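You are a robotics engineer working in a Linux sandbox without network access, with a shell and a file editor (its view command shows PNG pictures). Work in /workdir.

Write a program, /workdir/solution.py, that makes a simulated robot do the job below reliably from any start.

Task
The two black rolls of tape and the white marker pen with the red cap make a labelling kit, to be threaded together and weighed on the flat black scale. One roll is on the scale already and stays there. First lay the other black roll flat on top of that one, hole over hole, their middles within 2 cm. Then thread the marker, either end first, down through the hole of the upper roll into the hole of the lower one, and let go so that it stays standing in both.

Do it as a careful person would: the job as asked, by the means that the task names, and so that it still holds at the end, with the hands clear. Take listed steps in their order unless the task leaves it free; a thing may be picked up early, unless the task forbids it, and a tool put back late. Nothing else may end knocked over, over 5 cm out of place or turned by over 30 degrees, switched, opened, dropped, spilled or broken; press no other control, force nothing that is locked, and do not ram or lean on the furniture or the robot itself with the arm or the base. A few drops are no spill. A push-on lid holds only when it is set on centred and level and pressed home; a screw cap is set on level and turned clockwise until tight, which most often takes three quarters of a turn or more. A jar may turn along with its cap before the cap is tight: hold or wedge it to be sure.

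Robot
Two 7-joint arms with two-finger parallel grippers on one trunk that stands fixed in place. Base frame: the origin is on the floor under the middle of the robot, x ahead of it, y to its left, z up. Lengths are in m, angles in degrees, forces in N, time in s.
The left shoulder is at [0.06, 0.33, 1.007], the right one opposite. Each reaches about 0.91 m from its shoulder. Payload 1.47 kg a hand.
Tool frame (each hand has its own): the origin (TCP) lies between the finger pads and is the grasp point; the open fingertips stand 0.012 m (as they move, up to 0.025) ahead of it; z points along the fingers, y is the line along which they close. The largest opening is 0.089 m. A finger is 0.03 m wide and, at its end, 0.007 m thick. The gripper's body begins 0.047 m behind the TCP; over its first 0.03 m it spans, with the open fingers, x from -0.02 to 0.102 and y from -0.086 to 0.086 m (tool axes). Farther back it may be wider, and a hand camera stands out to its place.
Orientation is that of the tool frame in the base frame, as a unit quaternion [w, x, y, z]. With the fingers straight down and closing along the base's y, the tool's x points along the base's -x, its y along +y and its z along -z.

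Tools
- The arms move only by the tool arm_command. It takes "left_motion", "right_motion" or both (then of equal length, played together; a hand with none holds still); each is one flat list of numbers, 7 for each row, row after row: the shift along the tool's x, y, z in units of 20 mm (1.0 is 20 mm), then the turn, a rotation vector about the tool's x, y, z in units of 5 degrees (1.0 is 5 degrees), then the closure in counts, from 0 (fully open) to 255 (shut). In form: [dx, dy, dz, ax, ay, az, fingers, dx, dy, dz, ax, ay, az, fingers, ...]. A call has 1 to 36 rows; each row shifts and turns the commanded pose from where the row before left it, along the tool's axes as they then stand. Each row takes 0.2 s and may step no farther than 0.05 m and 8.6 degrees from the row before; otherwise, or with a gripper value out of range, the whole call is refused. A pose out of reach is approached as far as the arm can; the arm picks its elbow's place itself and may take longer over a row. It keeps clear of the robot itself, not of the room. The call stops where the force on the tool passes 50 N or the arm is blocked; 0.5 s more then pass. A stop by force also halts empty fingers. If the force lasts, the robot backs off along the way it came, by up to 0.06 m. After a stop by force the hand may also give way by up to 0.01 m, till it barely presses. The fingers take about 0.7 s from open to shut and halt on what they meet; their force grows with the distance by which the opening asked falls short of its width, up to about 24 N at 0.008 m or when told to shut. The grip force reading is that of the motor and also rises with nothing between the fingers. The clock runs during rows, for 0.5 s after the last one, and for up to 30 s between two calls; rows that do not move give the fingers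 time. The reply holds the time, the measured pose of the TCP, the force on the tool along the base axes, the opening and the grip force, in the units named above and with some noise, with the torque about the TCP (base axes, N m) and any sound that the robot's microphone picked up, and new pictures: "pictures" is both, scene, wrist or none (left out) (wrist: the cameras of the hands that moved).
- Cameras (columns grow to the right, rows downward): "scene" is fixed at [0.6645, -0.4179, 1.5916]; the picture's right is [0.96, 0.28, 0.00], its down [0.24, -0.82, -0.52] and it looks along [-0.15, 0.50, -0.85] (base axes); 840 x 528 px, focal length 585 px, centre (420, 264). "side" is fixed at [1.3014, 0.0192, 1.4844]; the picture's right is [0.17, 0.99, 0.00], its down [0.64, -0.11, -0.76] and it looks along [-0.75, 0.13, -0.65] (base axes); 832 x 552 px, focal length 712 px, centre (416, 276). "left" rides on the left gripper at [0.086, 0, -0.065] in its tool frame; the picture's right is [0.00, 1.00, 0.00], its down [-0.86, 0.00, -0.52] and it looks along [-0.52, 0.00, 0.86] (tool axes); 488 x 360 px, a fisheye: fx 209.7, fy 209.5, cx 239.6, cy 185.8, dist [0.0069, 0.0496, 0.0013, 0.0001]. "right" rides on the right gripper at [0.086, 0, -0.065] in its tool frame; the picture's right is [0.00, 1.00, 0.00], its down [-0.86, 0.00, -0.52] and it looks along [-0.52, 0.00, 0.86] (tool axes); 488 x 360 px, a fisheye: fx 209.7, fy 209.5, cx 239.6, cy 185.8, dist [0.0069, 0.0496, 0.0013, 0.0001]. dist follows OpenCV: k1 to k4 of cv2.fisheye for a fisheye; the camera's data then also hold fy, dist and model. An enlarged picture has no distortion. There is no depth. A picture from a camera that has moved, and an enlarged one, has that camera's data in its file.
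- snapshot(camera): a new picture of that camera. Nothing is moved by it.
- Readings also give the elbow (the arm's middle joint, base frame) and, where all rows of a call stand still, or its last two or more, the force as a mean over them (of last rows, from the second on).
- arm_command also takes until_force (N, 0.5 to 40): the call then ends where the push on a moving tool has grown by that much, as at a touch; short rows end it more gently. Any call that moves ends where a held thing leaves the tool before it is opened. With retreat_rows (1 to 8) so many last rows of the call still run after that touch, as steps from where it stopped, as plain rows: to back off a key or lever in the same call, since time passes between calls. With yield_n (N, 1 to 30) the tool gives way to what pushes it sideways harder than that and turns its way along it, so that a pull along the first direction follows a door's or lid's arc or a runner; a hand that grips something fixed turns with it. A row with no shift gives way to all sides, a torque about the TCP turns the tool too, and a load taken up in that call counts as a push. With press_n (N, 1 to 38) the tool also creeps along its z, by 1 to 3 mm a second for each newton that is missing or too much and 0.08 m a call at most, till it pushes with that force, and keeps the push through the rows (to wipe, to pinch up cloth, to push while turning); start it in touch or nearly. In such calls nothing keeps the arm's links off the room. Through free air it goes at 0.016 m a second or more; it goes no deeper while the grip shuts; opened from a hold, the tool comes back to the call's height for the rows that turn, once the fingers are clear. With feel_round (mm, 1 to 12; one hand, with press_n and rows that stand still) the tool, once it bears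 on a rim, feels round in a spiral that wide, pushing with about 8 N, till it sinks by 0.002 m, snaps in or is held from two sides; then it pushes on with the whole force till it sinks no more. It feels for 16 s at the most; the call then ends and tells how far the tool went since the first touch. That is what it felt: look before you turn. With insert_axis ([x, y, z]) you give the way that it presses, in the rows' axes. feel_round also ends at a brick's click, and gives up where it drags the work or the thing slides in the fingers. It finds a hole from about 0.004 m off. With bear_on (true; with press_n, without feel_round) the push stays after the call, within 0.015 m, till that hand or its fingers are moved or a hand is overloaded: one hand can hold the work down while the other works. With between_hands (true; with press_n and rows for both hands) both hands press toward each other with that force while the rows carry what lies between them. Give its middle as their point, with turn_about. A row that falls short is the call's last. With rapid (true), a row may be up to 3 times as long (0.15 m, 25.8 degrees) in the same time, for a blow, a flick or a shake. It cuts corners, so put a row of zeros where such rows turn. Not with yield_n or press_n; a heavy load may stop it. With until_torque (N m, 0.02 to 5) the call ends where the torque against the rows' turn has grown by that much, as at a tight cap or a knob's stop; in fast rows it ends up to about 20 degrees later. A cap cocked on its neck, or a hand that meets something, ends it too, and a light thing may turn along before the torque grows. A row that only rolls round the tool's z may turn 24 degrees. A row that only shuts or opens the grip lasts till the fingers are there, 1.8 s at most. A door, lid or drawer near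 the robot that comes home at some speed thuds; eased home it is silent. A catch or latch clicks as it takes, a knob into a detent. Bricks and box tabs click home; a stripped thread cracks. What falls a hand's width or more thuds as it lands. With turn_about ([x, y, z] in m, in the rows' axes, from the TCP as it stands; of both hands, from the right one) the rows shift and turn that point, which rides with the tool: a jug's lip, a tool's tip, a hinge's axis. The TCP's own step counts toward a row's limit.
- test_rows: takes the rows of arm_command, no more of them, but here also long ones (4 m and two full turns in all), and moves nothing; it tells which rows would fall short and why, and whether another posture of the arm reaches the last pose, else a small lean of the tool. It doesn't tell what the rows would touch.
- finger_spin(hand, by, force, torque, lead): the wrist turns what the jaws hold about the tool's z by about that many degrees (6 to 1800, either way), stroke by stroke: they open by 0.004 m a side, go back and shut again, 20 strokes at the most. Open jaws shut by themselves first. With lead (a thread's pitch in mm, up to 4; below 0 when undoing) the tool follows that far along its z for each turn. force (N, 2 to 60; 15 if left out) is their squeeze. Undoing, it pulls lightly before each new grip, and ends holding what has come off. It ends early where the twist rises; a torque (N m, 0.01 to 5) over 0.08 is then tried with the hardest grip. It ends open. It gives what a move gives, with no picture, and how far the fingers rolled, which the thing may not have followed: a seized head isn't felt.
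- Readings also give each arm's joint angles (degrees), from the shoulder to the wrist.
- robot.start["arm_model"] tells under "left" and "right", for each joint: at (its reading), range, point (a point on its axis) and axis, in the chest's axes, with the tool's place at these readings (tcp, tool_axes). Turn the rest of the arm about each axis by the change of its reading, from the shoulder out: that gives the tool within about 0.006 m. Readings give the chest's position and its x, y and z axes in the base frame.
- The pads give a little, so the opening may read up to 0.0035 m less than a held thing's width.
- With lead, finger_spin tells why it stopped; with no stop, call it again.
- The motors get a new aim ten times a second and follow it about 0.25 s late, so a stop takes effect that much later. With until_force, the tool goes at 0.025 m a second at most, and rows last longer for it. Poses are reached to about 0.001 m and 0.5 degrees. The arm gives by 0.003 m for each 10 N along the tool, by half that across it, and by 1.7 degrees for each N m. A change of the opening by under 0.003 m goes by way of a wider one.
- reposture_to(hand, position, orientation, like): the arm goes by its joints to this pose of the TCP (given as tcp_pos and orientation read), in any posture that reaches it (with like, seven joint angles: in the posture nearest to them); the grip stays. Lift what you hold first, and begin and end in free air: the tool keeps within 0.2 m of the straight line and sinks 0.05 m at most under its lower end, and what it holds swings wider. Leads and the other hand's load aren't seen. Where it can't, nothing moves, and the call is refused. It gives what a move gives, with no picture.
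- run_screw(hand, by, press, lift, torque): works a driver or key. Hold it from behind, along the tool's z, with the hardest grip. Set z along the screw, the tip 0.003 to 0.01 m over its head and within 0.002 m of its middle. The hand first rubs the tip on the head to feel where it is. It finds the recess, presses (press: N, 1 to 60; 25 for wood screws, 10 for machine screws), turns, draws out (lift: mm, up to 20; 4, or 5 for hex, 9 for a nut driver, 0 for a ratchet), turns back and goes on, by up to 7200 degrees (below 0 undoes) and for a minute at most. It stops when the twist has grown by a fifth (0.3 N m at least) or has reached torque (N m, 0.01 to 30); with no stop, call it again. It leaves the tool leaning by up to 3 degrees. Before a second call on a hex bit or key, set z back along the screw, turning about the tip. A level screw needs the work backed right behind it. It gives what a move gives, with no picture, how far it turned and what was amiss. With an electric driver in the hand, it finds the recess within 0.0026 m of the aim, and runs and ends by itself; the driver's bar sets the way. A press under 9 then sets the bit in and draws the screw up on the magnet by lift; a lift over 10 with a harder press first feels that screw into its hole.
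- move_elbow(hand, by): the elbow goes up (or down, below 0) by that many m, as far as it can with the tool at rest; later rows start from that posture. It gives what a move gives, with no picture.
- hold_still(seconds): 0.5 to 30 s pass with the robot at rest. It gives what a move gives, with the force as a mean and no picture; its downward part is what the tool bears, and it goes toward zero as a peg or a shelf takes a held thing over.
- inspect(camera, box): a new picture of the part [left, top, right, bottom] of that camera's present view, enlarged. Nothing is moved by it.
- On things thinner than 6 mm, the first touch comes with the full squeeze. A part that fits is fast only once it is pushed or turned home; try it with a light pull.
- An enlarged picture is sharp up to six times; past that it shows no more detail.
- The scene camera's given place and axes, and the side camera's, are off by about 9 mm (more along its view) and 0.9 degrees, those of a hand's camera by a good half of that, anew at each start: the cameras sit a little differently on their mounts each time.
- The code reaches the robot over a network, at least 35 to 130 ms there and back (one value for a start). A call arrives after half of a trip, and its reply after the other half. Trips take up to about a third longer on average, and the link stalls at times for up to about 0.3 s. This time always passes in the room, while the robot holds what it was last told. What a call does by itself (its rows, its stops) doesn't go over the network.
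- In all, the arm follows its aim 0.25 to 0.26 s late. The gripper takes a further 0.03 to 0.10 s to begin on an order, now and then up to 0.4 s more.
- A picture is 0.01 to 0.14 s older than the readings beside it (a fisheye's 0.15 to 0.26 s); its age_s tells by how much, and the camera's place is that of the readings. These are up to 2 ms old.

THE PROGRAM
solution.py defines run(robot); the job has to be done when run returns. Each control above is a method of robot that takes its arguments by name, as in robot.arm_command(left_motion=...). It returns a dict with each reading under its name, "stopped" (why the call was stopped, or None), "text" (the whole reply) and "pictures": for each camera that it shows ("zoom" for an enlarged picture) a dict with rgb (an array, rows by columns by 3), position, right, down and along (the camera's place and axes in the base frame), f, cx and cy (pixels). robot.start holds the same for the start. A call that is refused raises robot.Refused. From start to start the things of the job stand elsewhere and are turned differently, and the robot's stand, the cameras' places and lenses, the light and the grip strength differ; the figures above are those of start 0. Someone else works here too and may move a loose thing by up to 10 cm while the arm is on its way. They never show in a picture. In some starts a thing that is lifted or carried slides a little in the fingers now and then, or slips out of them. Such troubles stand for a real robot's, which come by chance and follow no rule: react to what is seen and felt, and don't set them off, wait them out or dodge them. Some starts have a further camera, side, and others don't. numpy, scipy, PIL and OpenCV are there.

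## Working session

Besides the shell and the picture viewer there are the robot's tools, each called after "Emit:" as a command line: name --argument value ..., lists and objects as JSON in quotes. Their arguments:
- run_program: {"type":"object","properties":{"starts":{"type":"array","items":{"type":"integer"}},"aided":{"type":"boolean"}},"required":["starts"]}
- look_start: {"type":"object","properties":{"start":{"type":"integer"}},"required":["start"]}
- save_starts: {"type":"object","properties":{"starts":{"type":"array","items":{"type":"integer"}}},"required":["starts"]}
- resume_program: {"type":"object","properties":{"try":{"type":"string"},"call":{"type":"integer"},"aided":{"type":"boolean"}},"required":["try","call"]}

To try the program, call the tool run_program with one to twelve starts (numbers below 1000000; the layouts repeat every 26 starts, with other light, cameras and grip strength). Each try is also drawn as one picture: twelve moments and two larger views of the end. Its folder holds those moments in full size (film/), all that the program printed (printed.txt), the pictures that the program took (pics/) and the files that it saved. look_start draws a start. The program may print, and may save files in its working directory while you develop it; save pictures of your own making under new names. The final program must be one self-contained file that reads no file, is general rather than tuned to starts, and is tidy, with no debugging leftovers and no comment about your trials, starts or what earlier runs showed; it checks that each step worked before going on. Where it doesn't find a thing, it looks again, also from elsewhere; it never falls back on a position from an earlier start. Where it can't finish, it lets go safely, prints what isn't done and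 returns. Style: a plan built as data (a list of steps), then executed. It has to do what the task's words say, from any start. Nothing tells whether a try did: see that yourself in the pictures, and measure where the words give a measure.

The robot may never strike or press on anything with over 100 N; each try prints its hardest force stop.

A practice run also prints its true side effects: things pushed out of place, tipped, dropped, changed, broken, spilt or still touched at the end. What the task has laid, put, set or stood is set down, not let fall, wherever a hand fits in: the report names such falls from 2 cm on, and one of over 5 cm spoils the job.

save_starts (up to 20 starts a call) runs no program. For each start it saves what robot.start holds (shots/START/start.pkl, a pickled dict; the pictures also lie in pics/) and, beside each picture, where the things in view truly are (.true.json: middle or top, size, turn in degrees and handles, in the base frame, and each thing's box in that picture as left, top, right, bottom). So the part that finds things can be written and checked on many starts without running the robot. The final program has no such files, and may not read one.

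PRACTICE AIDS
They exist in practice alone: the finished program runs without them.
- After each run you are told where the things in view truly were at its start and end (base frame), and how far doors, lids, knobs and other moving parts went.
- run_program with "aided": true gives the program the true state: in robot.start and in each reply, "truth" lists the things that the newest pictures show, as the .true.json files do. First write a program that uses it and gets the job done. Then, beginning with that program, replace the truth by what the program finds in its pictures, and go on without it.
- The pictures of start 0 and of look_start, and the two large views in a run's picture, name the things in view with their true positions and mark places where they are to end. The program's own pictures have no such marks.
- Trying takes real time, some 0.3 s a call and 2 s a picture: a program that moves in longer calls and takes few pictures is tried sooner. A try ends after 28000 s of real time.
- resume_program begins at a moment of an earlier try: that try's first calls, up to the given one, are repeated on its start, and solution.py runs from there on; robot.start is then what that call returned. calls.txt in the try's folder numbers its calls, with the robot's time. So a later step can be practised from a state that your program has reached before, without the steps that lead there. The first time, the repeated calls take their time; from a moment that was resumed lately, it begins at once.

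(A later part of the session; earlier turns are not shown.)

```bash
                ([0.003, 0.001, 0.003, 0.015, 0.06], [0.012, 0.001, 0.008, 0.015, 0.25])]
        pen = max(pens, key=lambda pen: pen.score)
        if pen.score < PEN_PROOF:
            raise Setback("the marker is not seen in the fingers")
        return arm.carry(pen, pen_hull(pen))

E
cat > src/g_job.py <<'E'

# ---------------------------------------------------------------------------- the job

class Job:
    """The steps of the job, and what tells that each one is done."""

    def __init__(self, robot):
        self.robot, self.room = robot, Room()
        self.arms = [Arm(robot, name, self.room) for name in ("right", "left")]
        self.eyes = Eyes(robot, self.room, self.arms)
        self.base_measured = self.roll_measured = False
        self.grasp, self.spoilt = None, []

    # What is known to be done.

    def things_found(self):
        return self.room.pen is not None

    def base_known(self):
        return self.base_measured

    def rolls_stacked(self):
        roll, base = self.room.roll, self.room.base
        allowed = 0.015 if self.pen_threaded() else 0.004
        return (self.roll_measured and flat_distance(roll.at, base.at) < allowed
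                and abs(roll.at[2] - base.at[2] - ROLL_HEIGHT) < 0.004 and angle_between(roll.axis, UP) < 9)

    def pen_threaded(self):
        pen, base = self.room.pen, self.room.base
        foot = pen.at - np.sign(pen.axis[2]) * PEN_HALF * pen.axis
        return abs(pen.axis[2]) > 0.75 and flat_distance(foot, base.at) < 0.02 and foot[2] < base.at[2] - 0.006

    def hands_clear(self):
        return all(arm.parked for arm in self.arms)

    # The steps.

    def find_things(self):
        self.eyes.find_all()

    def measure_base(self):
        room = self.room
        arm = min(self.arms, key=lambda arm: flat_distance(arm.chain.shoulder, room.base.at))
        self.eyes.clear_way(arm)
        try:
            room.base = Thing(self.eyes.calibrate(arm, room.base.at), UP)
        except Lost:
            self.eyes.find_all()
            raise
        lift = room.base.at[2] - ROLL_HEIGHT - SCALE_HEIGHT - room.bench
        room.bench += lift
        room.roll.at[2] += lift
        room.pen.at[2] += lift
        self.base_measured = True

    def stack_rolls(self):
        self.roll_measured = False
        grasp = self.pick_up("roll", self.choose_roll_grasp)
        if grasp.relay:
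            self.set_aside(grasp)
        else:
            self.lay_roll(grasp)

    def thread_pen(self):
        grasp = self.pick_up("pen", self.choose_pen_grasp)
        if grasp.relay:
            self.set_aside(grasp)
        else:
            self.insert_pen(grasp)

    def clear_hands(self):
        self.eyes.clear_way(None)

    # Choosing a grasp.

    def laying_course(self, load, grasp, azimuth, height=0.018):
        """Poses for the held roll: short of the lower one and to see it, above it, and on it."""
        laid = roll_level(load, grasp, self.room.base.at + ROLL_HEIGHT * UP, azimuth)
        return [laid.moved(height * UP - 0.07 * heading(azimuth)), laid.moved(0.018 * UP), laid.moved(-0.004 * UP)]

    def threading_course(self, load, grasp, azimuth):
        """Poses for the held marker: above the holes, in them, and with the open hand drawn back."""
        stood = pen_upright(load, grasp, self.room.base.at - ROLL_HEIGHT * UP, azimuth)
        return [stood.moved((2 * ROLL_HEIGHT + 0.03) * UP), stood.moved(-0.004 * UP),
                stood.moved(0.07 * heading(azimuth))]

    def threading_options(self, arm, load, grasp):
        """Azimuths for threading the marker, and their costs."""
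        azimuths = arm.bearing(self.room.base.at) + 180 + np.arange(-100, 101, 20)
        courses = [self.threading_course(load, grasp, azimuth) for azimuth in azimuths]
        risks = [self.room.risk(poses, hand_points(MAX_OPENING), self.room.pen) for poses in list(zip(*courses))[1:]]
        return azimuths, arm.postures(courses, tries=20)[1][:, 0] + np.maximum(*risks)

    def best_grasp(self, thing, grasps, costs, current):
        """The grasp of least cost, counting in the room, the posture and earlier failures."""
        costs = np.array(costs, float)
        costs += [4.0 * sum(map(grasp.resembles, self.spoilt)) + (current not in (None, grasp.arm)) for grasp in grasps]
        for key in {(grasp.arm, grasp.opening) for grasp in grasps}:
            chosen = [index for index, grasp in enumerate(grasps) if (grasp.arm, grasp.opening) == key]
            poses = [grasps[index].on(thing) for index in chosen]
            costs[chosen] += self.room.risk(poses, hand_points(key[1]), thing)
            costs[chosen] += key[0].postures([[pose.moved(0.11 * UP), pose] for pose in poses], tries=10)[1][:, 0]
        if not np.isfinite(costs.min()):
            raise Setback("no grasp is within reach")
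        return grasps[costs.argmin()]

    def choose_roll_grasp(self, current):
        roll, grasps, costs = self.room.roll, [], []
        twists = np.arange(-110, 111, 10)
        for arm, tilt in product(self.arms, (0, 15, 28, 38, 47)):
            if flat_distance(arm.chain.shoulder, roll.at) > 0.76 + tilt / 350:
                continue
            sample = Grasp(arm, 0.0, tilt, 0.075, 0.002)
            load = roll.seen_from(sample.on(roll))
            courses = [self.laying_course(load, sample, arm.bearing(self.room.base.at) + twist) for twist in twists[1::2]]
            laying = arm.postures(courses, tries=8)[1][:, 0]
            for twist, (opening, height, extra) in product(twists, ((0.076, 0.002, 0.0), (0.069, 0.006, 0.7))):
                delivery = np.min(laying + np.abs(twists[1::2] - twist) / 120)
                grasps.append(Grasp(arm, arm.bearing(roll.at) + twist, tilt, opening, height, relay=delivery > RELAY_COST))
                costs.append(min(delivery, RELAY_COST) + extra + abs(tilt - 15) / 50 + abs(twist) / 200
                             + 10 * abs(grasps[-1].on(roll).axes[2, 1]))
        return self.best_grasp(roll, grasps, costs, current)

    def choose_pen_grasp(self, current):
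        pen, grasps, costs = self.room.pen, [], []
        for arm, tilt in product(self.arms, (0, 20, 35, 45, 53)):
            delivery = np.inf
            if tilt > 30:
                sample = Grasp(arm, 0.0, tilt, 0.04, 0.0015, 1.0)
                delivery = self.threading_options(arm, pen.seen_from(sample.on(pen)), sample)[1].min()
            for end, (opening, extra) in product((1.0, -1.0), ((0.042, 0.0), (0.028, 0.5))):
                grasps.append(Grasp(arm, azimuth_of(end * pen.axis), tilt, opening, 0.0015, end, delivery > RELAY_COST))
                costs.append(min(delivery, RELAY_COST) + extra + abs(tilt - 45) / 40)
        return self.best_grasp(pen, grasps, costs, current)

    # Taking a thing.

    def pick_up(self, kind, choose):
        """Measure the thing with the hand that is to take it, take it and lift it a little."""
        room, eyes, arm = self.room, self.eyes, None
        try:
            best = choose(None).arm
        except Setback:
            best = min(self.arms, key=lambda arm: flat_distance(arm.chain.shoulder, getattr(room, kind).at))
        for _ in self.arms:
            arm = best
            if not arm.calibrated:
                self.calibrate(arm)
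            thing = eyes.study(arm, kind)
            grasp = choose(arm)
            best = grasp.arm
            if best is arm:
                break
        else:
            raise Setback(f"the {kind} keeps changing its place")
        pose = grasp.on(thing)
        self.grasp = grasp
        self.spoilt.append(grasp)
        arm.travel(pose.moved(0.11 * UP), pose)
        arm.opening = grasp.opening
        arm.slide(pose.moved(0.032 * UP))
        self.spoilt.pop()
        again = self.second_look(arm, kind, thing)
        if again is None or np.linalg.norm(again.at - thing.at) > 0.008:
            raise Setback(f"the {kind} has been moved")
        setattr(room, kind, again)
        self.spoilt.append(grasp)
        self.close_on(grasp, again, pen_hull(again) if kind == "pen" else roll_points(again))
        self.spoilt.pop()
        arm.slide(arm.goal.moved(0.008 * UP), arm.goal.moved(0.025 * UP), step=0.008)
        return grasp

    def calibrate(self, arm):
        self.eyes.clear_way(arm)
        try:
            self.eyes.calibrate(arm, self.room.roll.at)
        except Lost:
            self.room.roll = next(self.eyes.search("roll"), self.room.roll)
            raise

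    def second_look(self, arm, kind, thing):
        """The thing as seen from just above it, or None if it has gone from there."""
        if kind == "roll":
            return self.eyes.roll_near(arm, thing.at, 0.025)
        view = arm.zoom(thing.at, 0.085)
        pen = fit_pen(view, thing, [0.003, 0.002, 0.002, 0.03, 0.03], arm.hides)
        return self.eyes.resting(pen, view) if pen.score > PEN_PROOF else None

    def close_on(self, grasp, thing, outline):
        arm, pose = grasp.arm, grasp.on(thing)
        arm.line_up(pose.moved(0.028 * UP))
        touched = arm.lower(0.028, step=0.003)
        above = arm.pose.at[2] - pose.at[2]
        if touched and above > 0.004:
            raise Setback("the fingers met something on the way down")
        if touched or above > 0.001:
            arm.follow([arm.goal.moved((0.0015 if touched else -above) * UP)])
        arm.grip(0.0)
        size = 2 * (PEN_RADIUS if grasp.end else ROLL_RADIUS)
        if not size - 0.005 < arm.width < size + 0.005:
            arm.grip(grasp.opening)
            raise Setback("the fingers did not close on it")
        arm.load_width = arm.width
        arm.carry(thing, outline)

    # Putting a thing down.

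    def carry_along(self, arm, courses, costs, wanted):
        """Carry the load to the start of the cheapest course that the arm can follow; gives its index."""
        costs, paths = np.array(costs, float), []
        for index, course in enumerate(courses):
            lifted = arm.goal.moved(max(0.0, course[0].at[2] - arm.goal.at[2]) * UP)
            paths.append([lifted] + course)
            between = [lifted.towards(course[0], part) for part in np.linspace(0, 1, 16)]
            costs[index] += self.room.risk(between, arm.shape, wanted).max() + lifted.gap(course[0])[1] / 150
        order = [index for index in np.argsort(costs) if np.isfinite(costs[index])]
        for index in order[:12]:
            if arm.can_follow(paths[index]):
                arm.slide(*paths[index][:2], step=0.018)
                return index
        arm.rise(0.11)
        for index in order[:4]:
            with suppress(NoWay):
                arm.travel(courses[index][0].moved(0.05 * UP), *courses[index])
                arm.slide(courses[index][0])
                return index
        raise Setback("the load cannot be carried there")

    def lay_roll(self, grasp):
        room, eyes, arm = self.room, self.eyes, grasp.arm
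        eyes.held_roll(arm)
        options = list(product(arm.bearing(room.base.at) + np.arange(-100, 101, 20), (0.018, 0.05, 0.085)))
        courses = [self.laying_course(arm.load, grasp, *option) for option in options]
        costs = arm.postures(courses)[1][:, 0] + [10 * height for _, height in options]
        azimuth = options[self.carry_along(arm, courses, costs, room.roll)][0]
        base = eyes.roll_near(arm, room.base.at, 0.03)
        if base is None or not eyes.is_base(base):
            self.base_measured = False
            raise Setback("the roll on the scale is not where it was")
        room.base = Thing(base.at, UP)
        top = base.at + ROLL_HEIGHT * UP
        for _ in range(4):
            arm.slide(roll_level(arm.load, grasp, top + 0.014 * UP, azimuth), step=0.015)
            eyes.held_roll(arm)
            arm.line_up(roll_level(arm.load, grasp, top + 0.008 * UP, azimuth))
            touched = arm.lower(0.018, step=0.0015)
            roll = eyes.held_roll(arm)
            if touched and flat_distance(roll.at, top) < 0.003 and abs(roll.at[2] - top[2]) < 0.004:
                break
            arm.slide(arm.goal.moved(0.014 * UP))
        else:
            raise Setback("the roll would not settle on the other one")
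        room.roll = roll
        self.let_go(arm)
        arm.rise(0.11)
        self.check_stack(arm)

    def check_stack(self, arm):
        roll = self.eyes.roll_near(arm, self.room.base.at + ROLL_HEIGHT * UP, 0.04)
        self.roll_measured = roll is not None and not self.eyes.is_base(roll)
        if self.roll_measured:
            self.room.roll = roll

    def insert_pen(self, grasp):
        room, eyes, arm = self.room, self.eyes, grasp.arm
        arm.rise(0.13)
        eyes.held_pen(arm, arm.zoom(arm.load.carried_by(arm.pose).at, 0.085))
        azimuths, costs = self.threading_options(arm, arm.load, grasp)
        for azimuth in azimuths[np.argsort(costs)][:min(4, np.isfinite(costs).sum())]:
            course = self.threading_course(arm.load, grasp, azimuth)
            with suppress(NoWay):
                arm.travel(course[0].moved(0.015 * UP), *course)
                if arm.can_follow(course):
                    break
        else:
            raise Setback("the marker cannot be brought over the rolls")
        for _ in range(4):
            floor = self.aim_pen(grasp, azimuth)
            touched = arm.lower(2 * ROLL_HEIGHT + 0.022)
            pen = arm.load.carried_by(arm.pose)
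            if touched and pen.at[2] - PEN_HALF < floor[2] + 0.007:
                break
            arm.slide(pen_upright(arm.load, grasp, floor, azimuth).moved((2 * ROLL_HEIGHT + 0.03) * UP), step=0.01)
        else:
            raise Setback("the marker would not go into the holes")
        self.let_go(arm)
        arm.rest(1.0)
        arm.slide(arm.goal.moved(0.07 * heading(azimuth)), step=0.008)
        self.check_pen(arm, grasp, floor)

    def aim_pen(self, grasp, azimuth):
        """Bring the marker's tip just above the holes; gives the point on the scale below it."""
        room, eyes, arm = self.room, self.eyes, grasp.arm
        for height in (0.028, 0.028, 0.028, 0.028):
            view = arm.zoom(room.roll.at + 0.045 * UP, 0.085)
            before = arm.load
            eyes.held_pen(arm, view)
            rolls = eyes.rolls_in(view, room.roll.at, 0.06)
            if rolls:
                room.roll = rolls[0]
            if not self.rolls_stacked():
                raise Setback("the rolls are no longer hole over hole")
            floor = np.append((room.roll.at[:2] + room.base.at[:2]) / 2, room.base.at[2] - ROLL_HEIGHT)
            if np.linalg.norm(arm.load.at - before.at) < 0.003 and angle_between(arm.load.axis, before.axis) < 4:
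                break
            arm.slide(pen_upright(arm.load, grasp, floor + (2 * ROLL_HEIGHT + height) * UP, azimuth), step=0.01)
        arm.line_up(pen_upright(arm.load, grasp, floor + (2 * ROLL_HEIGHT + 0.012) * UP, azimuth))
        return floor

    def check_pen(self, arm, grasp, floor):
        """See from beside the rolls whether the marker stands in them."""
        view = arm.zoom(floor + PEN_HALF * UP, 0.095)
        hole, pens = floor + ROLL_HEIGHT * UP, []

        def hidden(points):
            return arm.hides(points) | (points[..., 2] < floor[2] + 2 * ROLL_HEIGHT + 0.004)

        for lean in [UP, *unit(UP + 0.38 * circle(UP, 8))]:
            guess = Thing(hole + (PEN_HALF - ROLL_HEIGHT) * lean, -grasp.end * lean)
            pens.append(fit_pen(view, guess, [0.002, 0.005, 0.005, 0.1, 0.1], hidden))
        pen = max(pens, key=lambda pen: pen.score)
        self.room.pen = pen if pen.score > PEN_PROOF else Thing(floor, heading(0))
        arm.rise(0.16)

    def let_go(self, arm):
        """Open slowly, so that what is let go of keeps its place."""
        width = arm.width
        arm.drop_load()
        arm.grip(width + 0.006, min(width + 0.02, MAX_OPENING), MAX_OPENING if width < 0.04 else width + 0.02)

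    def set_aside(self, grasp):
        """Lay the held thing on bare bench, where the arm nearest to the scale reaches it well."""
        room, arm = self.room, grasp.arm
        kind, height, room_needed = ("pen", CAP_RADIUS, 0.1) if grasp.end else ("roll", ROLL_HEIGHT, 0.075)
        taker = min(self.arms, key=lambda arm: flat_distance(arm.chain.shoulder, room.base.at))
        spots = room.grid(0.0)[::10, ::10]
        free = np.minimum(room.seen_free(spots), room.from_things(spots, getattr(room, kind)))
        reach, own = (np.linalg.norm(spots[..., :2] - one.chain.shoulder[:2], axis=-1) for one in (taker, arm))
        costs = (80 * np.maximum(0, room_needed - free) + 25 * np.maximum(0, reach - 0.64)
                 + 15 * np.maximum(0, own - 0.68) + 2 * np.linalg.norm(spots - arm.pose.at, axis=-1)
                 + 99 * (np.linalg.norm(spots - room.base.at, axis=-1) < SCALE_RADIUS + 0.03))
        courses, extras = [], []
        for row, column in peaks(-costs.astype(np.float32), -99, 4, window=3):
            spot = spots[row, column] + height * UP
            for azimuth in arm.bearing(spot) + np.arange(-100, 101, 20):
                axis = grasp.end * heading(azimuth) if grasp.end else UP
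                laid = holding(arm.load, spot, axis, aim(azimuth, grasp.tilt))
                courses.append([laid.moved(0.05 * UP), laid.moved(0.012 * UP), laid.moved(-0.004 * UP)])
                awkward = 2 * abs(np.cross(axis, heading(taker.bearing(spot)))[2])
                extras.append(costs[row, column] + awkward + room.risk([laid], hand_points(0.08), getattr(room, kind))[0])
        index = self.carry_along(arm, courses, arm.postures(courses)[1][:, 0] + extras, getattr(room, kind))
        arm.follow([arm.goal.moved(-0.02 * UP)])
        arm.lower(0.045, step=0.0025)
        setattr(room, kind, arm.load.carried_by(arm.pose))
        self.let_go(arm)
        arm.rise(0.11)

    def recover(self, trouble):
        """After a setback, lay down what is held and lift the empty hands off the bench."""
        for arm in self.arms:
            if isinstance(trouble, Slipped) and arm is self.grasp.arm:
                kind = "pen" if self.grasp.end else "roll"
                place = np.append(trouble.place[:2], self.room.bench + PEN_RADIUS)
                setattr(self.room, kind, Thing(place, heading(0) if self.grasp.end else UP))
                arm.rest(1.5)
            if arm.load is not None:
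                self.set_aside(self.grasp)
            arm.rise(0.11)


@dataclass(frozen=True)
class Step:
    name: str
    act: Callable
    done: Callable
    tries: int


PLAN = [
    Step("find the two rolls and the marker", Job.find_things, Job.things_found, 2),
    Step("measure the roll on the scale", Job.measure_base, Job.base_known, 5),
    Step("lay the loose roll on it, hole over hole", Job.stack_rolls, Job.rolls_stacked, 12),
    Step("thread the marker through both rolls", Job.thread_pen, Job.pen_threaded, 12),
    Step("move the hands clear", Job.clear_hands, Job.hands_clear, 3),
]


def run(robot):
    """Work on the first step of the plan that does not hold, until all of them hold."""
    job, tries = Job(robot), Counter()
    while step := next((step for step in PLAN if not step.done(job)), None):
        if tries[step] == step.tries:
            break
        tries[step] += 1
        print(f"Step: {step.name}")
        action = step.act
        for _ in range(4):
            try:
                action(job)
                break
            except (Setback, robot.Refused) as trouble:
                print(f"  Setback: {trouble}")
                action = partial(Job.recover, trouble=trouble)
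    if step is None:
        print("Done: the marker stands in both rolls on the scale.")
        return
    with suppress(Setback, robot.Refused):
        job.clear_hands()
    print("Not done: " + "; ".join(left.name for left in PLAN[PLAN.index(step):-1]))
E
python3 - <<'E'
p='/workdir/src/a_head.py'; s=open(p).read()
s=s.replace("from dataclasses import dataclass\n","from collections import Counter\nfrom contextlib import suppress\nfrom dataclasses import dataclass\nfrom functools import partial\nfrom itertools import chain, product\nfrom typing import Callable\n")
s=s.replace('''class Slipped(Setback):''','''class NoWay(Setback):
    """The arm has no safe way to a pose."""


class Lost(Setback):
    """A thing is not where it was last seen."""


class Slipped(Setback):''')
s=s.replace('''CAMERA_ALONG = np.array([-0.5175, 0.0, 0.8557])
''','''CAMERA_ALONG = np.array([-0.5175, 0.0, 0.8557])

PEN_PROOF = 10.0  # edge evidence needed to believe in a fitted marker
RELAY_COST = 5.0  # above this cost of delivery, a thing is first set down within better reach
''')
open(p,'w').write(s)
p='/workdir/src/e_arm.py'; s=open(p).read()
s=s.replace('raise Setback(f"the {self.name} arm found no way")','raise NoWay(f"the {self.name} arm found no way")')
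s=s.replace('''    def drop_load(self):''','''    def carry(self, thing, outline):
        """Note where the held thing and the points of its outline are now."""
        self.load, self.load_shape = thing.seen_from(self.pose), self.pose.inward(outline)
        return thing

    def drop_load(self):''')
s=s.replace('''    def snapshot(self):''','''    def hides(self, points):
        """Which points the fingers or the gripper's body may hide from the hand's camera."""
        local, camera = self.pose.inward(points), CAMERA_AT + self.camera_axes @ self.mount[:3]

        def crossing(x):
            return camera + (local - camera) * ((camera[0] - x) / np.maximum(camera[0] - local[..., :1], 1e-3))

        near = crossing(FINGER_HALF)
        aside = np.maximum(np.abs(near[..., 1]), np.abs(local[..., 1])) > self.width / 2 - 0.002
        finger = aside & (near[..., 2] < fingertip(self.width) + 0.002) & (np.abs(near[..., 1]) < self.width / 2 + 0.02)
        return (finger & (local[..., 0] < FINGER_HALF)) | (crossing(0.024)[..., 2] < -0.045)

    def snapshot(self):''')
open(p,'w').write(s)
E
cat > src/z_dev.py <<'E'


# ---- DEV ----
import pickle as _pk, time as _tm, sys as _sys, traceback as _tb
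_DEV = {"truth": None, "t": 0, "views": [], "n": 0}
def _fmt(v):
    if isinstance(v, Thing): return "T(%s ax%s s%.2f)" % (np.round(v.at, 4).tolist(), np.round(v.axis, 3).tolist(), v.score)
    if isinstance(v, Pose): return "P(%s az%.0f tilt%.0f)" % (np.round(v.at, 3).tolist(), azimuth_of(np.cross(UP, v.axes[:, 1])), np.degrees(np.arcsin(v.axes[2, 0])))
    if isinstance(v, Grasp): return "G(%s az%.0f t%d o%.3f h%.4f e%d relay=%s)" % (v.arm.name, v.azimuth, v.tilt, v.opening, v.height, v.end, v.relay)
    if isinstance(v, Arm): return v.name
    if isinstance(v, np.ndarray): return str(np.round(v, 4).tolist()) if v.size < 10 else "arr"
    if isinstance(v, (list, tuple)): return "[" + ",".join(map(_fmt, v[:4])) + "]"
    if isinstance(v, (float, int, str, bool, np.bool_, type(None))): return "%.4f" % v if isinstance(v, float) else str(v)
    return ""
def _trace(owner, name, args=False):
    f = getattr(owner, name) if owner else globals()[name]
    def g(*a, **k):
        try: r = f(*a, **k)
        except Exception as e:
            print("   [%5.1f] %s RAISED %r" % (_DEV["t"], name, e)); raise
        extra = ""
        if a and isinstance(a[0], Arm): extra = " %s q%s w%.4f z%.4f" % (a[0].name, np.degrees(a[0].joints).round().astype(int).tolist(), a[0].width, a[0].pose.at[2])
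        print("   [%5.1f] %s(%s) -> %s%s" % (_DEV["t"], name, _fmt(a[1:2]) if args else "", _fmt(r), extra))
        return r
    if owner: setattr(owner, name, g)
    else: globals()[name] = g
for _n in ("travel", "lower", "can_follow"): _trace(Arm, _n, _n == "travel")
for _n in ("roll_near", "study", "held_roll", "held_pen", "calibrate"): _trace(Eyes, _n)
for _n in ("best_grasp", "second_look", "carry_along", "aim_pen"): _trace(Job, _n)
_trace(None, "solve_mount")
_cp = Job.check_pen
def _check_pen(self, *a):
    _cp(self, *a); print("   pen", _fmt(self.room.pen), "lean %.0f" % np.degrees(np.arccos(abs(self.room.pen.axis[2]))))
Job.check_pen = _check_pen
_add = Room.add
def _add2(self, view, doubt=0.0, wanted=None):
    _add(self, view, doubt, wanted)
    _DEV["views"].append(("add", dict(view.picture), view.pose.at, view.pose.axes, doubt, wanted, self.seeds, self.bench))
Room.add = _add2
_fp = fit_pen
def fit_pen(view, guess, spread, hidden=None):
    r = _fp(view, guess, spread, hidden)
    _DEV["views"].append(("pen", view.picture, view.pose.at, view.pose.axes, (guess.at, guess.axis), spread, (r.at, r.axis, r.score), _DEV.get("last"), _DEV["t"]))
    return r
class _Spy:
    def __init__(s, r): s.r = r; s.start = r.start; s.Refused = r.Refused
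    def __getattr__(s, n):
        f = getattr(s.r, n)
        def g(**k):
            try: r = f(**k)
            except s.Refused as e:
                print("   REFUSED", n, e); raise
            _DEV["n"] += 1
            if "t" in r: _DEV["t"] = r["t"]; _DEV["last"] = {k: v for k, v in r.items() if k not in ("pictures", "truth", "text")}
            if r.get("stopped") and "changed by as much" not in r["stopped"]: print("   STOPPED call", _DEV["n"], r["stopped"])
            odd = [k for k in r if any(w in k for w in ("sound", "leant", "heard", "micro", "thud"))]
            if odd: print("   NOTE", [(k, r[k]) for k in odd])
            if n == "test_rows" and "short" in r["text"]: print("   test:", r["text"][:160])
            if r.get("truth") and n == "inspect":
                T = [(t["name"][:3], t["centre"], t["tilt"], t["yaw"]) for t in r["truth"] if t["name"] in ("insulating tape", "marker pen")]
                if T != _DEV["truth"]: print("      truth", T)
                _DEV["truth"] = T
            return r
        return g
_run = run
def run(robot):
    t0 = _tm.time()
    try: _run(_Spy(robot))
    finally:
        _pk.dump(_DEV["views"], open("views.pkl", "wb")); print("real %.0f s, cpu %.0f s, calls %d" % (_tm.time() - t0, _tm.process_time(), _DEV["n"]))
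E
cat > build.sh <<'E'
#!/bin/bash
cd /workdir
cat src/[a-g]_*.py > main.py
if [ "$1" = final ]; then cp main.py solution.py; else cat main.py src/z_dev.py > solution.py; fi
python3 -c "import solution" && wc -l main.py
E
chmod +x build.sh; ./build.sh
cat > t_plan.py <<'E'
import sys,pickle,time
from solution import *
import solution as S
class R: 
    Refused=RuntimeError
for s in map(int,sys.argv[1:]):
    r=R(); r.start=pickle.load(open(f'shots/{s}/start.pkl','rb')); t=time.time()
    j=Job(r); j.find_things(); print(s,S._fmt(j.room.base),S._fmt(j.room.roll),S._fmt(j.room.pen),j.room.front,j.room.right_end,len(j.room.sights),time.time()-t)
    j.choose_roll_grasp(None); print(time.time()-t)
    j.choose_pen_grasp(None); print(time.time()-t)
E
python3 t_plan.py 0 1 2 3 5
```

```text
1487 main.py
0 T([0.666, -0.206, 0.757] ax[0.0, 0.0, 1.0] s3.15) T([0.732, 0.316, 0.739] ax[0.0, 0.0, 1.0] s2.68) T([0.6567, 0.0107, 0.7285] ax[0.926, 0.377, 0.0] s2.10) 0.5650000000000003 -0.4029999999999997 4 1.5458016395568848
   [  0.0] best_grasp() -> G(left az-31 t38 o0.076 h0.0020 e0 relay=False)
3.133713483810425
   [  0.0] best_grasp() -> G(right az22 t45 o0.042 h0.0015 e1 relay=False)
4.704969167709351
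1 T([0.66, -0.228, 0.757] ax[0.0, 0.0, 1.0] s3.82) T([0.698, 0.232, 0.739] ax[0.0, 0.0, 1.0] s3.35) T([0.7069, 0.0888, 0.7285] ax[0.981, 0.195, 0.0] s2.09) 0.5170000000000001 -0.5389999999999998 4 1.3082935810089111
   [  0.0] best_grasp() -> G(left az-29 t47 o0.076 h0.0020 e0 relay=False)
4.128890037536621
   [  0.0] best_grasp() -> G(left az11 t45 o0.042 h0.0015 e1 relay=False)
5.778769254684448
2 T([0.65, -0.352, 0.757] ax[0.0, 0.0, 1.0] s3.25) T([0.68, 0.178, 0.739] ax[0.0, 0.0, 1.0] s3.08) T([0.5077, -0.1188, 0.7285] ax[0.446, -0.895, 0.0] s2.10) 0.49300000000000016 -0.5389999999999998 4 1.2637882232666016
   [  0.0] best_grasp() -> G(right az39 t38 o0.076 h0.0020 e0 relay=False)
4.827818155288696
   [  0.0] best_grasp() -> G(right az-64 t45 o0.042 h0.0015 e1 relay=False)
6.504560708999634
3 T([0.718, -0.264, 0.757] ax[0.0, 0.0, 1.0] s3.62) T([0.858, 0.054, 0.739] ax[0.0, 0.0, 1.0] s2.83) T([0.5924, -0.0753, 0.7285] ax[-0.363, -0.932, 0.0] s2.09) 0.5650000000000003 -0.5389999999999998 4 1.2178168296813965
   [  0.0] best_grasp() -> G(left az-9 t47 o0.076 h0.0020 e0 relay=True)
2.3461241722106934
   [  0.0] best_grasp() -> G(right az69 t45 o0.042 h0.0015 e-1 relay=False)
3.7566750049591064
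5 T([0.718, -0.08, 0.757] ax[0.0, 0.0, 1.0] s3.30) T([0.654, 0.346, 0.739] ax[0.0, 0.0, 1.0] s4.01) T([0.6255, 0.1558, 0.7285] ax[0.784, -0.621, 0.0] s2.10) 0.5730000000000003 -0.5149999999999998 4 1.1619210243225098
   [  0.0] best_grasp() -> G(left az22 t28 o0.076 h0.0020 e0 relay=False)
2.6404333114624023
   [  0.0] best_grasp() -> G(left az-38 t53 o0.042 h0.0015 e1 relay=False)
3.9198050498962402
```

```bash
cd /workdir && ls && cat build.sh && wc -l src/*.py && cat src/a_head.py src/b_vision.py
```

```text
base.py
base2.py
build.sh
kin0.py
main.py
mont.py
pics
runs
shots
solution.py
src
start0
survey.py
t_find.py
t_plan.py
tmp
vis0.py
#!/bin/bash
cd /workdir
cat src/[a-g]_*.py > main.py
if [ "$1" = final ]; then cp main.py solution.py; else cat main.py src/z_dev.py > solution.py; fi
python3 -c "import solution" && wc -l main.py
  144 src/a_head.py
  159 src/b_vision.py
  108 src/c_fit.py
  141 src/d_room.py
  286 src/e_arm.py
  240 src/f_job.py
  409 src/g_job.py
   70 src/z_dev.py
 1557 total
"""Stack the loose tape roll on the one on the scale, then stand the marker in both holes.

The fixed cameras tell roughly where things lie. Each hand camera is calibrated on a roll's
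cardboard core and then measures the things closely, on the bench and in the fingers.
"""
from collections import Counter
from contextlib import suppress
from dataclasses import dataclass
from functools import partial
from itertools import chain, product
from typing import Callable

import cv2
import numpy as np
from scipy.optimize import least_squares
from scipy.spatial.transform import Rotation

UP = np.array([0.0, 0.0, 1.0])

# The things (m).
ROLL_RADIUS, ROLL_HEIGHT, CORE_RADIUS, HOLE_RADIUS = 0.031, 0.019, 0.02036, 0.0173
PEN_HALF, PEN_RADIUS, CAP_RADIUS = 0.0675, 0.0085, 0.0088
CAP_EDGE, BAND_EDGE, PLUG_EDGE = -0.0195, -0.017, 0.061  # from the middle, away from the cap
SCALE_HEIGHT, SCALE_RADIUS = 0.018, 0.16
BENCH_GUESS = 0.72  # only serves the first look, which measures the height

# The hand, in its tool frame (m).
MAX_OPENING, FINGER_HALF = 0.089, 0.015
CAMERA_AT = np.array([0.086, 0.0, -0.065])
CAMERA_ALONG = np.array([-0.5175, 0.0, 0.8557])

PEN_PROOF = 10.0  # edge evidence needed to believe in a fitted marker
RELAY_COST = 5.0  # above this cost of delivery, a thing is first set down within better reach


class Setback(Exception):
    """An attempt at a step went wrong; the step may look again and start over."""


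class NoWay(Setback):
    """The arm has no safe way to a pose."""


class Lost(Setback):
    """A thing is not where it was last seen."""


class Slipped(Setback):
    """The held thing left the fingers above a known place."""

    def __init__(self, place):
        super().__init__("it slipped out of the fingers")
        self.place = place


# ---------------------------------------------------------------------------- geometry

def unit(v):
    return v / np.linalg.norm(v, axis=-1, keepdims=True)


def turn(vector):
    return Rotation.from_rotvec(vector).as_matrix()


def angle_between(a, b):
    return float(np.degrees(np.arccos(np.clip(unit(a) @ unit(b), -1, 1))))


def flat_distance(a, b):
    return float(np.hypot(a[0] - b[0], a[1] - b[1]))


def heading(azimuth):
    return np.array([np.cos(np.radians(azimuth)), np.sin(np.radians(azimuth)), 0.0])


def azimuth_of(v):
    return float(np.degrees(np.arctan2(v[1], v[0])))


def across(axis):
    """Two unit vectors square to the axis and to each other."""
    first = unit(np.cross(axis, np.eye(3)[np.abs(axis).argmin()]))
    return first, np.cross(axis, first)


def circle(axis, count):
    first, second = across(axis)
    angles = np.linspace(0, 2 * np.pi, count, endpoint=False)[:, None]
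    return np.cos(angles) * first + np.sin(angles) * second


def swing(a, b):
    """The smallest rotation that takes direction a to direction b."""
    axis = np.cross(a, b)
    return turn(axis / (np.linalg.norm(axis) + 1e-12) * np.radians(angle_between(a, b)))


def aim(azimuth, tilt):
    """Tool axes: camera toward the azimuth, fingers tilted that way from straight down."""
    cos, sin = np.cos(np.radians(tilt)), np.sin(np.radians(tilt))
    x, z = cos * heading(azimuth) + sin * UP, sin * heading(azimuth) - cos * UP
    return np.column_stack([x, np.cross(z, x), z])


@dataclass
class Pose:
    """Place and axes of a tool or a camera in the base frame."""
    at: np.ndarray
    axes: np.ndarray

    def moved(self, shift):
        return Pose(self.at + shift, self.axes)

    def outward(self, points):
        return self.at + points @ self.axes.T

    def inward(self, points):
        return (points - self.at) @ self.axes

    def towards(self, other, part):
        step = Rotation.from_matrix(self.axes.T @ other.axes).as_rotvec()
        return Pose(self.at + part * (other.at - self.at), self.axes @ turn(part * step))

    def gap(self, other):
        """Distance (m) and angle (degrees) to another pose."""
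        angle = Rotation.from_matrix(self.axes.T @ other.axes).magnitude()
        return float(np.linalg.norm(other.at - self.at)), float(np.degrees(angle))


@dataclass
class Thing:
    """A roll (middle of its top face, axis) or the marker (middle, axis away from the cap)."""
    at: np.ndarray
    axis: np.ndarray
    score: float = 0.0

    def seen_from(self, pose):
        return Thing(pose.inward(self.at), self.axis @ pose.axes, self.score)

    def carried_by(self, pose):
        return Thing(pose.outward(self.at), pose.axes @ self.axis, self.score)


# ---------------------------------------------------------------------------- pictures

class View:
    """A picture with its camera; mount is the measured error of the camera's given pose."""

    def __init__(self, picture, mount=np.zeros(6)):
        self.picture = picture
        axes = np.column_stack([picture["right"], picture["down"], picture["along"]])
        axes = Rotation.from_matrix(axes).as_matrix()
        self.pose = Pose(np.array(picture["position"]) + axes @ mount[:3], axes @ turn(mount[3:]))
        self.rgb = np.asarray(picture["rgb"], np.float32)

    def project(self, points):
        lens, local = self.picture, self.pose.inward(points)
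        off_axis = np.hypot(local[..., 0], local[..., 1]) + 1e-9
        angle = np.arctan2(off_axis, local[..., 2])
        if lens.get("model") == "fisheye":
            radius = angle * (1 + sum(k * angle ** (2 * n + 2) for n, k in enumerate(lens["dist"])))
        else:
            radius = np.tan(np.minimum(angle, 1.5))
        spread = local[..., :2] * (radius / off_axis)[..., None]
        return spread * [lens["f"], lens.get("fy", lens["f"])] + [lens["cx"], lens["cy"]]

    def shows(self, points):
        pixels = self.project(points)
        return np.all((pixels > 1) & (pixels < np.array(self.rgb.shape[1::-1]) - 2), axis=-1)

    def sample(self, points, image=None):
        """The image's values where a two-dimensional array of points shows."""
        pixels = np.clip(self.project(points), -9, 9999).astype(np.float32)
        return cv2.remap(self.rgb if image is None else image, pixels, None, cv2.INTER_LINEAR)

    def pixel_size(self, point):
        return np.linalg.norm(point - self.pose.at) / self.picture["f"]


def level_grid(height, xs, ys):
    return np.stack(np.broadcast_arrays(xs[:, None], ys[None, :], height), axis=-1)


def lightness(rgb):
    return np.log(rgb.mean(axis=-1) + 12)


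def redness(rgb):
    return (rgb[..., 0] - rgb[..., 1:].max(axis=-1)) / (rgb[..., 0] + 25)


def warmth(rgb):
    return (rgb[..., 0] - rgb[..., 2]) / (rgb[..., 0] + rgb[..., 2] + 30)


def peaks(values, floor, count, window=15):
    """Row and column of the highest local maxima."""
    found = np.argwhere((values >= cv2.dilate(values, np.ones((window, window)))) & (values > floor))
    return found[np.argsort(-values[found[:, 0], found[:, 1]])[:count]]


def distinct(things, apart):
    """The best of each cluster of finds, best first."""
    kept = []
    for thing in sorted(things, key=lambda t: -t.score):
        if all(np.linalg.norm(thing.at - other.at) > apart for other in kept):
            kept.append(thing)
    return kept


def find_rolls(view, grid, axis=UP):
    """Rolls whose top face lies about in the grid's plane: a tan ring within a dark one."""
    cell = np.linalg.norm(grid[0, 1] - grid[0, 0])
    half = int(0.028 / cell)
    radius = np.hypot(*np.mgrid[-half:half + 1, -half:half + 1]) * cell
    core = (np.abs(radius - 0.0188) < 0.0022).astype(np.float32)
    tape = (np.abs(radius - 0.0258) < 0.0025).astype(np.float32)
    top = view.sample(grid)
    match = cv2.filter2D(lightness(top) + 2 * warmth(top), -1, core / core.sum() - tape / tape.sum())
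    spokes = circle(axis, 24)[:, None] * np.linspace(0.016, 0.028, 13)[None, :, None]
    rolls = []
    for row, column in peaks(match, 0.2, 30):
        points = grid[row, column] + spokes
        rgb = view.sample(points)
        light, warm = lightness(rgb), warmth(rgb)
        contrast = light[:, :6].max(axis=1) - light[:, 8:].mean(axis=1)
        tan = warm[:, 1:5].mean(axis=1) - np.median(warm[:, 8:])
        plain = np.median(np.abs(light[:, 9:12] - np.median(light[:, 9:12])))
        if (view.shows(points).mean() > 0.9 and np.quantile(tan, 0.25) > 0.035 and plain < 0.15
                and np.median(redness(rgb[:, 1:5])) < 0.25 and np.quantile(contrast, 0.2) > 0.25):
            rolls.append(Thing(grid[row, column], axis, float(np.quantile(contrast, 0.2))))
    return distinct(rolls, 0.03)


def pen_points(view, middles, axes, stations, sideways):
    """Points of many marker poses: so far along the axis, so many radii across the line of sight."""
    centres = middles[:, None] + axes[:, None] * stations[None, :, None]
    side = unit(np.cross(axes, view.pose.at - middles))[:, None]
    front = np.cross(side, axes[:, None])
    bulge = np.sqrt(np.maximum(0, 1 - sideways ** 2))
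    return centres + PEN_RADIUS * (side * sideways[None, :, None] + front * bulge[None, :, None])


def pen_likeness(view, middles, axes):
    """How well each pose shows a red cap, a pale barrel and a red plug, with no red around."""
    cap, barrel = np.linspace(-0.062, -0.025, 6), np.linspace(-0.011, 0.053, 8)

    def colours(stations, sideways):
        along, side = (part.ravel() for part in np.meshgrid(stations, sideways))
        return view.sample(pen_points(view, middles, axes, along, side))

    def red(rgb):
        return np.clip(redness(rgb) / 0.4, 0, 1).mean(axis=1)

    cap_rgb, barrel_rgb = colours(cap, [-0.55, 0, 0.55]), colours(barrel, [-0.5, 0, 0.5])
    pale = lightness(barrel_rgb).mean(axis=1)
    beside = np.maximum(*(lightness(colours(barrel, [side])).mean(axis=1) for side in (-1.8, 1.8)))
    return (red(cap_rgb) - red(barrel_rgb) - red(colours(cap, [-1.9, 1.9]))
            - red(colours([-0.077, 0.079], [0.0])) + 0.7 * red(colours([0.0645], [-0.4, 0, 0.4]))
            + np.clip(2 * (pale - beside), -0.5, 0.4)
            + np.clip(pale - lightness(cap_rgb).mean(axis=1) - 0.5, -0.5, 0))


def climb(rate, spread, rounds=7, count=500):
    """The parameters that rate highest, by a random search that narrows round by round."""
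    random = np.random.default_rng(0)
    best, spread = np.zeros(len(spread)), np.diag(spread)
    for _ in range(rounds):
        trials = best + random.normal(size=(count, len(best))) @ spread
        trials[0] = best
        rates = rate(trials)
        top = trials[np.argsort(-rates)[:count // 12]]
        best = top[0]
        spread = np.linalg.cholesky(np.cov(top.T) + 0.1 * spread.T @ spread).T
    return best, float(rates.max())


def find_pens(view, grid):
    """Markers that lie about in the grid's plane, sought around the patches of red."""
    cell = np.linalg.norm(grid[0, 1] - grid[0, 0])
    red = cv2.GaussianBlur(np.clip(redness(view.sample(grid)), 0, 0.45), None, 0.008 / cell)
    ways = np.array([heading(azimuth) for azimuth in range(0, 360, 5)] * 3)
    reaches = np.repeat([0.036, 0.043, 0.05], len(ways) // 3)[:, None]
    pens = []
    for row, column in peaks(red, 0.13, 14):
        middles = grid[row, column] + reaches * ways
        rates = pen_likeness(view, middles, ways)
        if rates.max() < 0.6:
            continue
        middle, way = middles[rates.argmax()], ways[rates.argmax()]
        side = np.cross(UP, way)

        def poses(trials):
            return (middle + trials[:, :1] * way + trials[:, 1:2] * side,
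                    unit(way + trials[:, 2:] * side))

        best, score = climb(lambda trials: pen_likeness(view, *poses(trials)), [0.004, 0.003, 0.06], 4, 150)
        if score > 1.4:
            pens.append(Thing(*(part[0] for part in poses(best[None])), score))
    return distinct(pens, 0.05)
```

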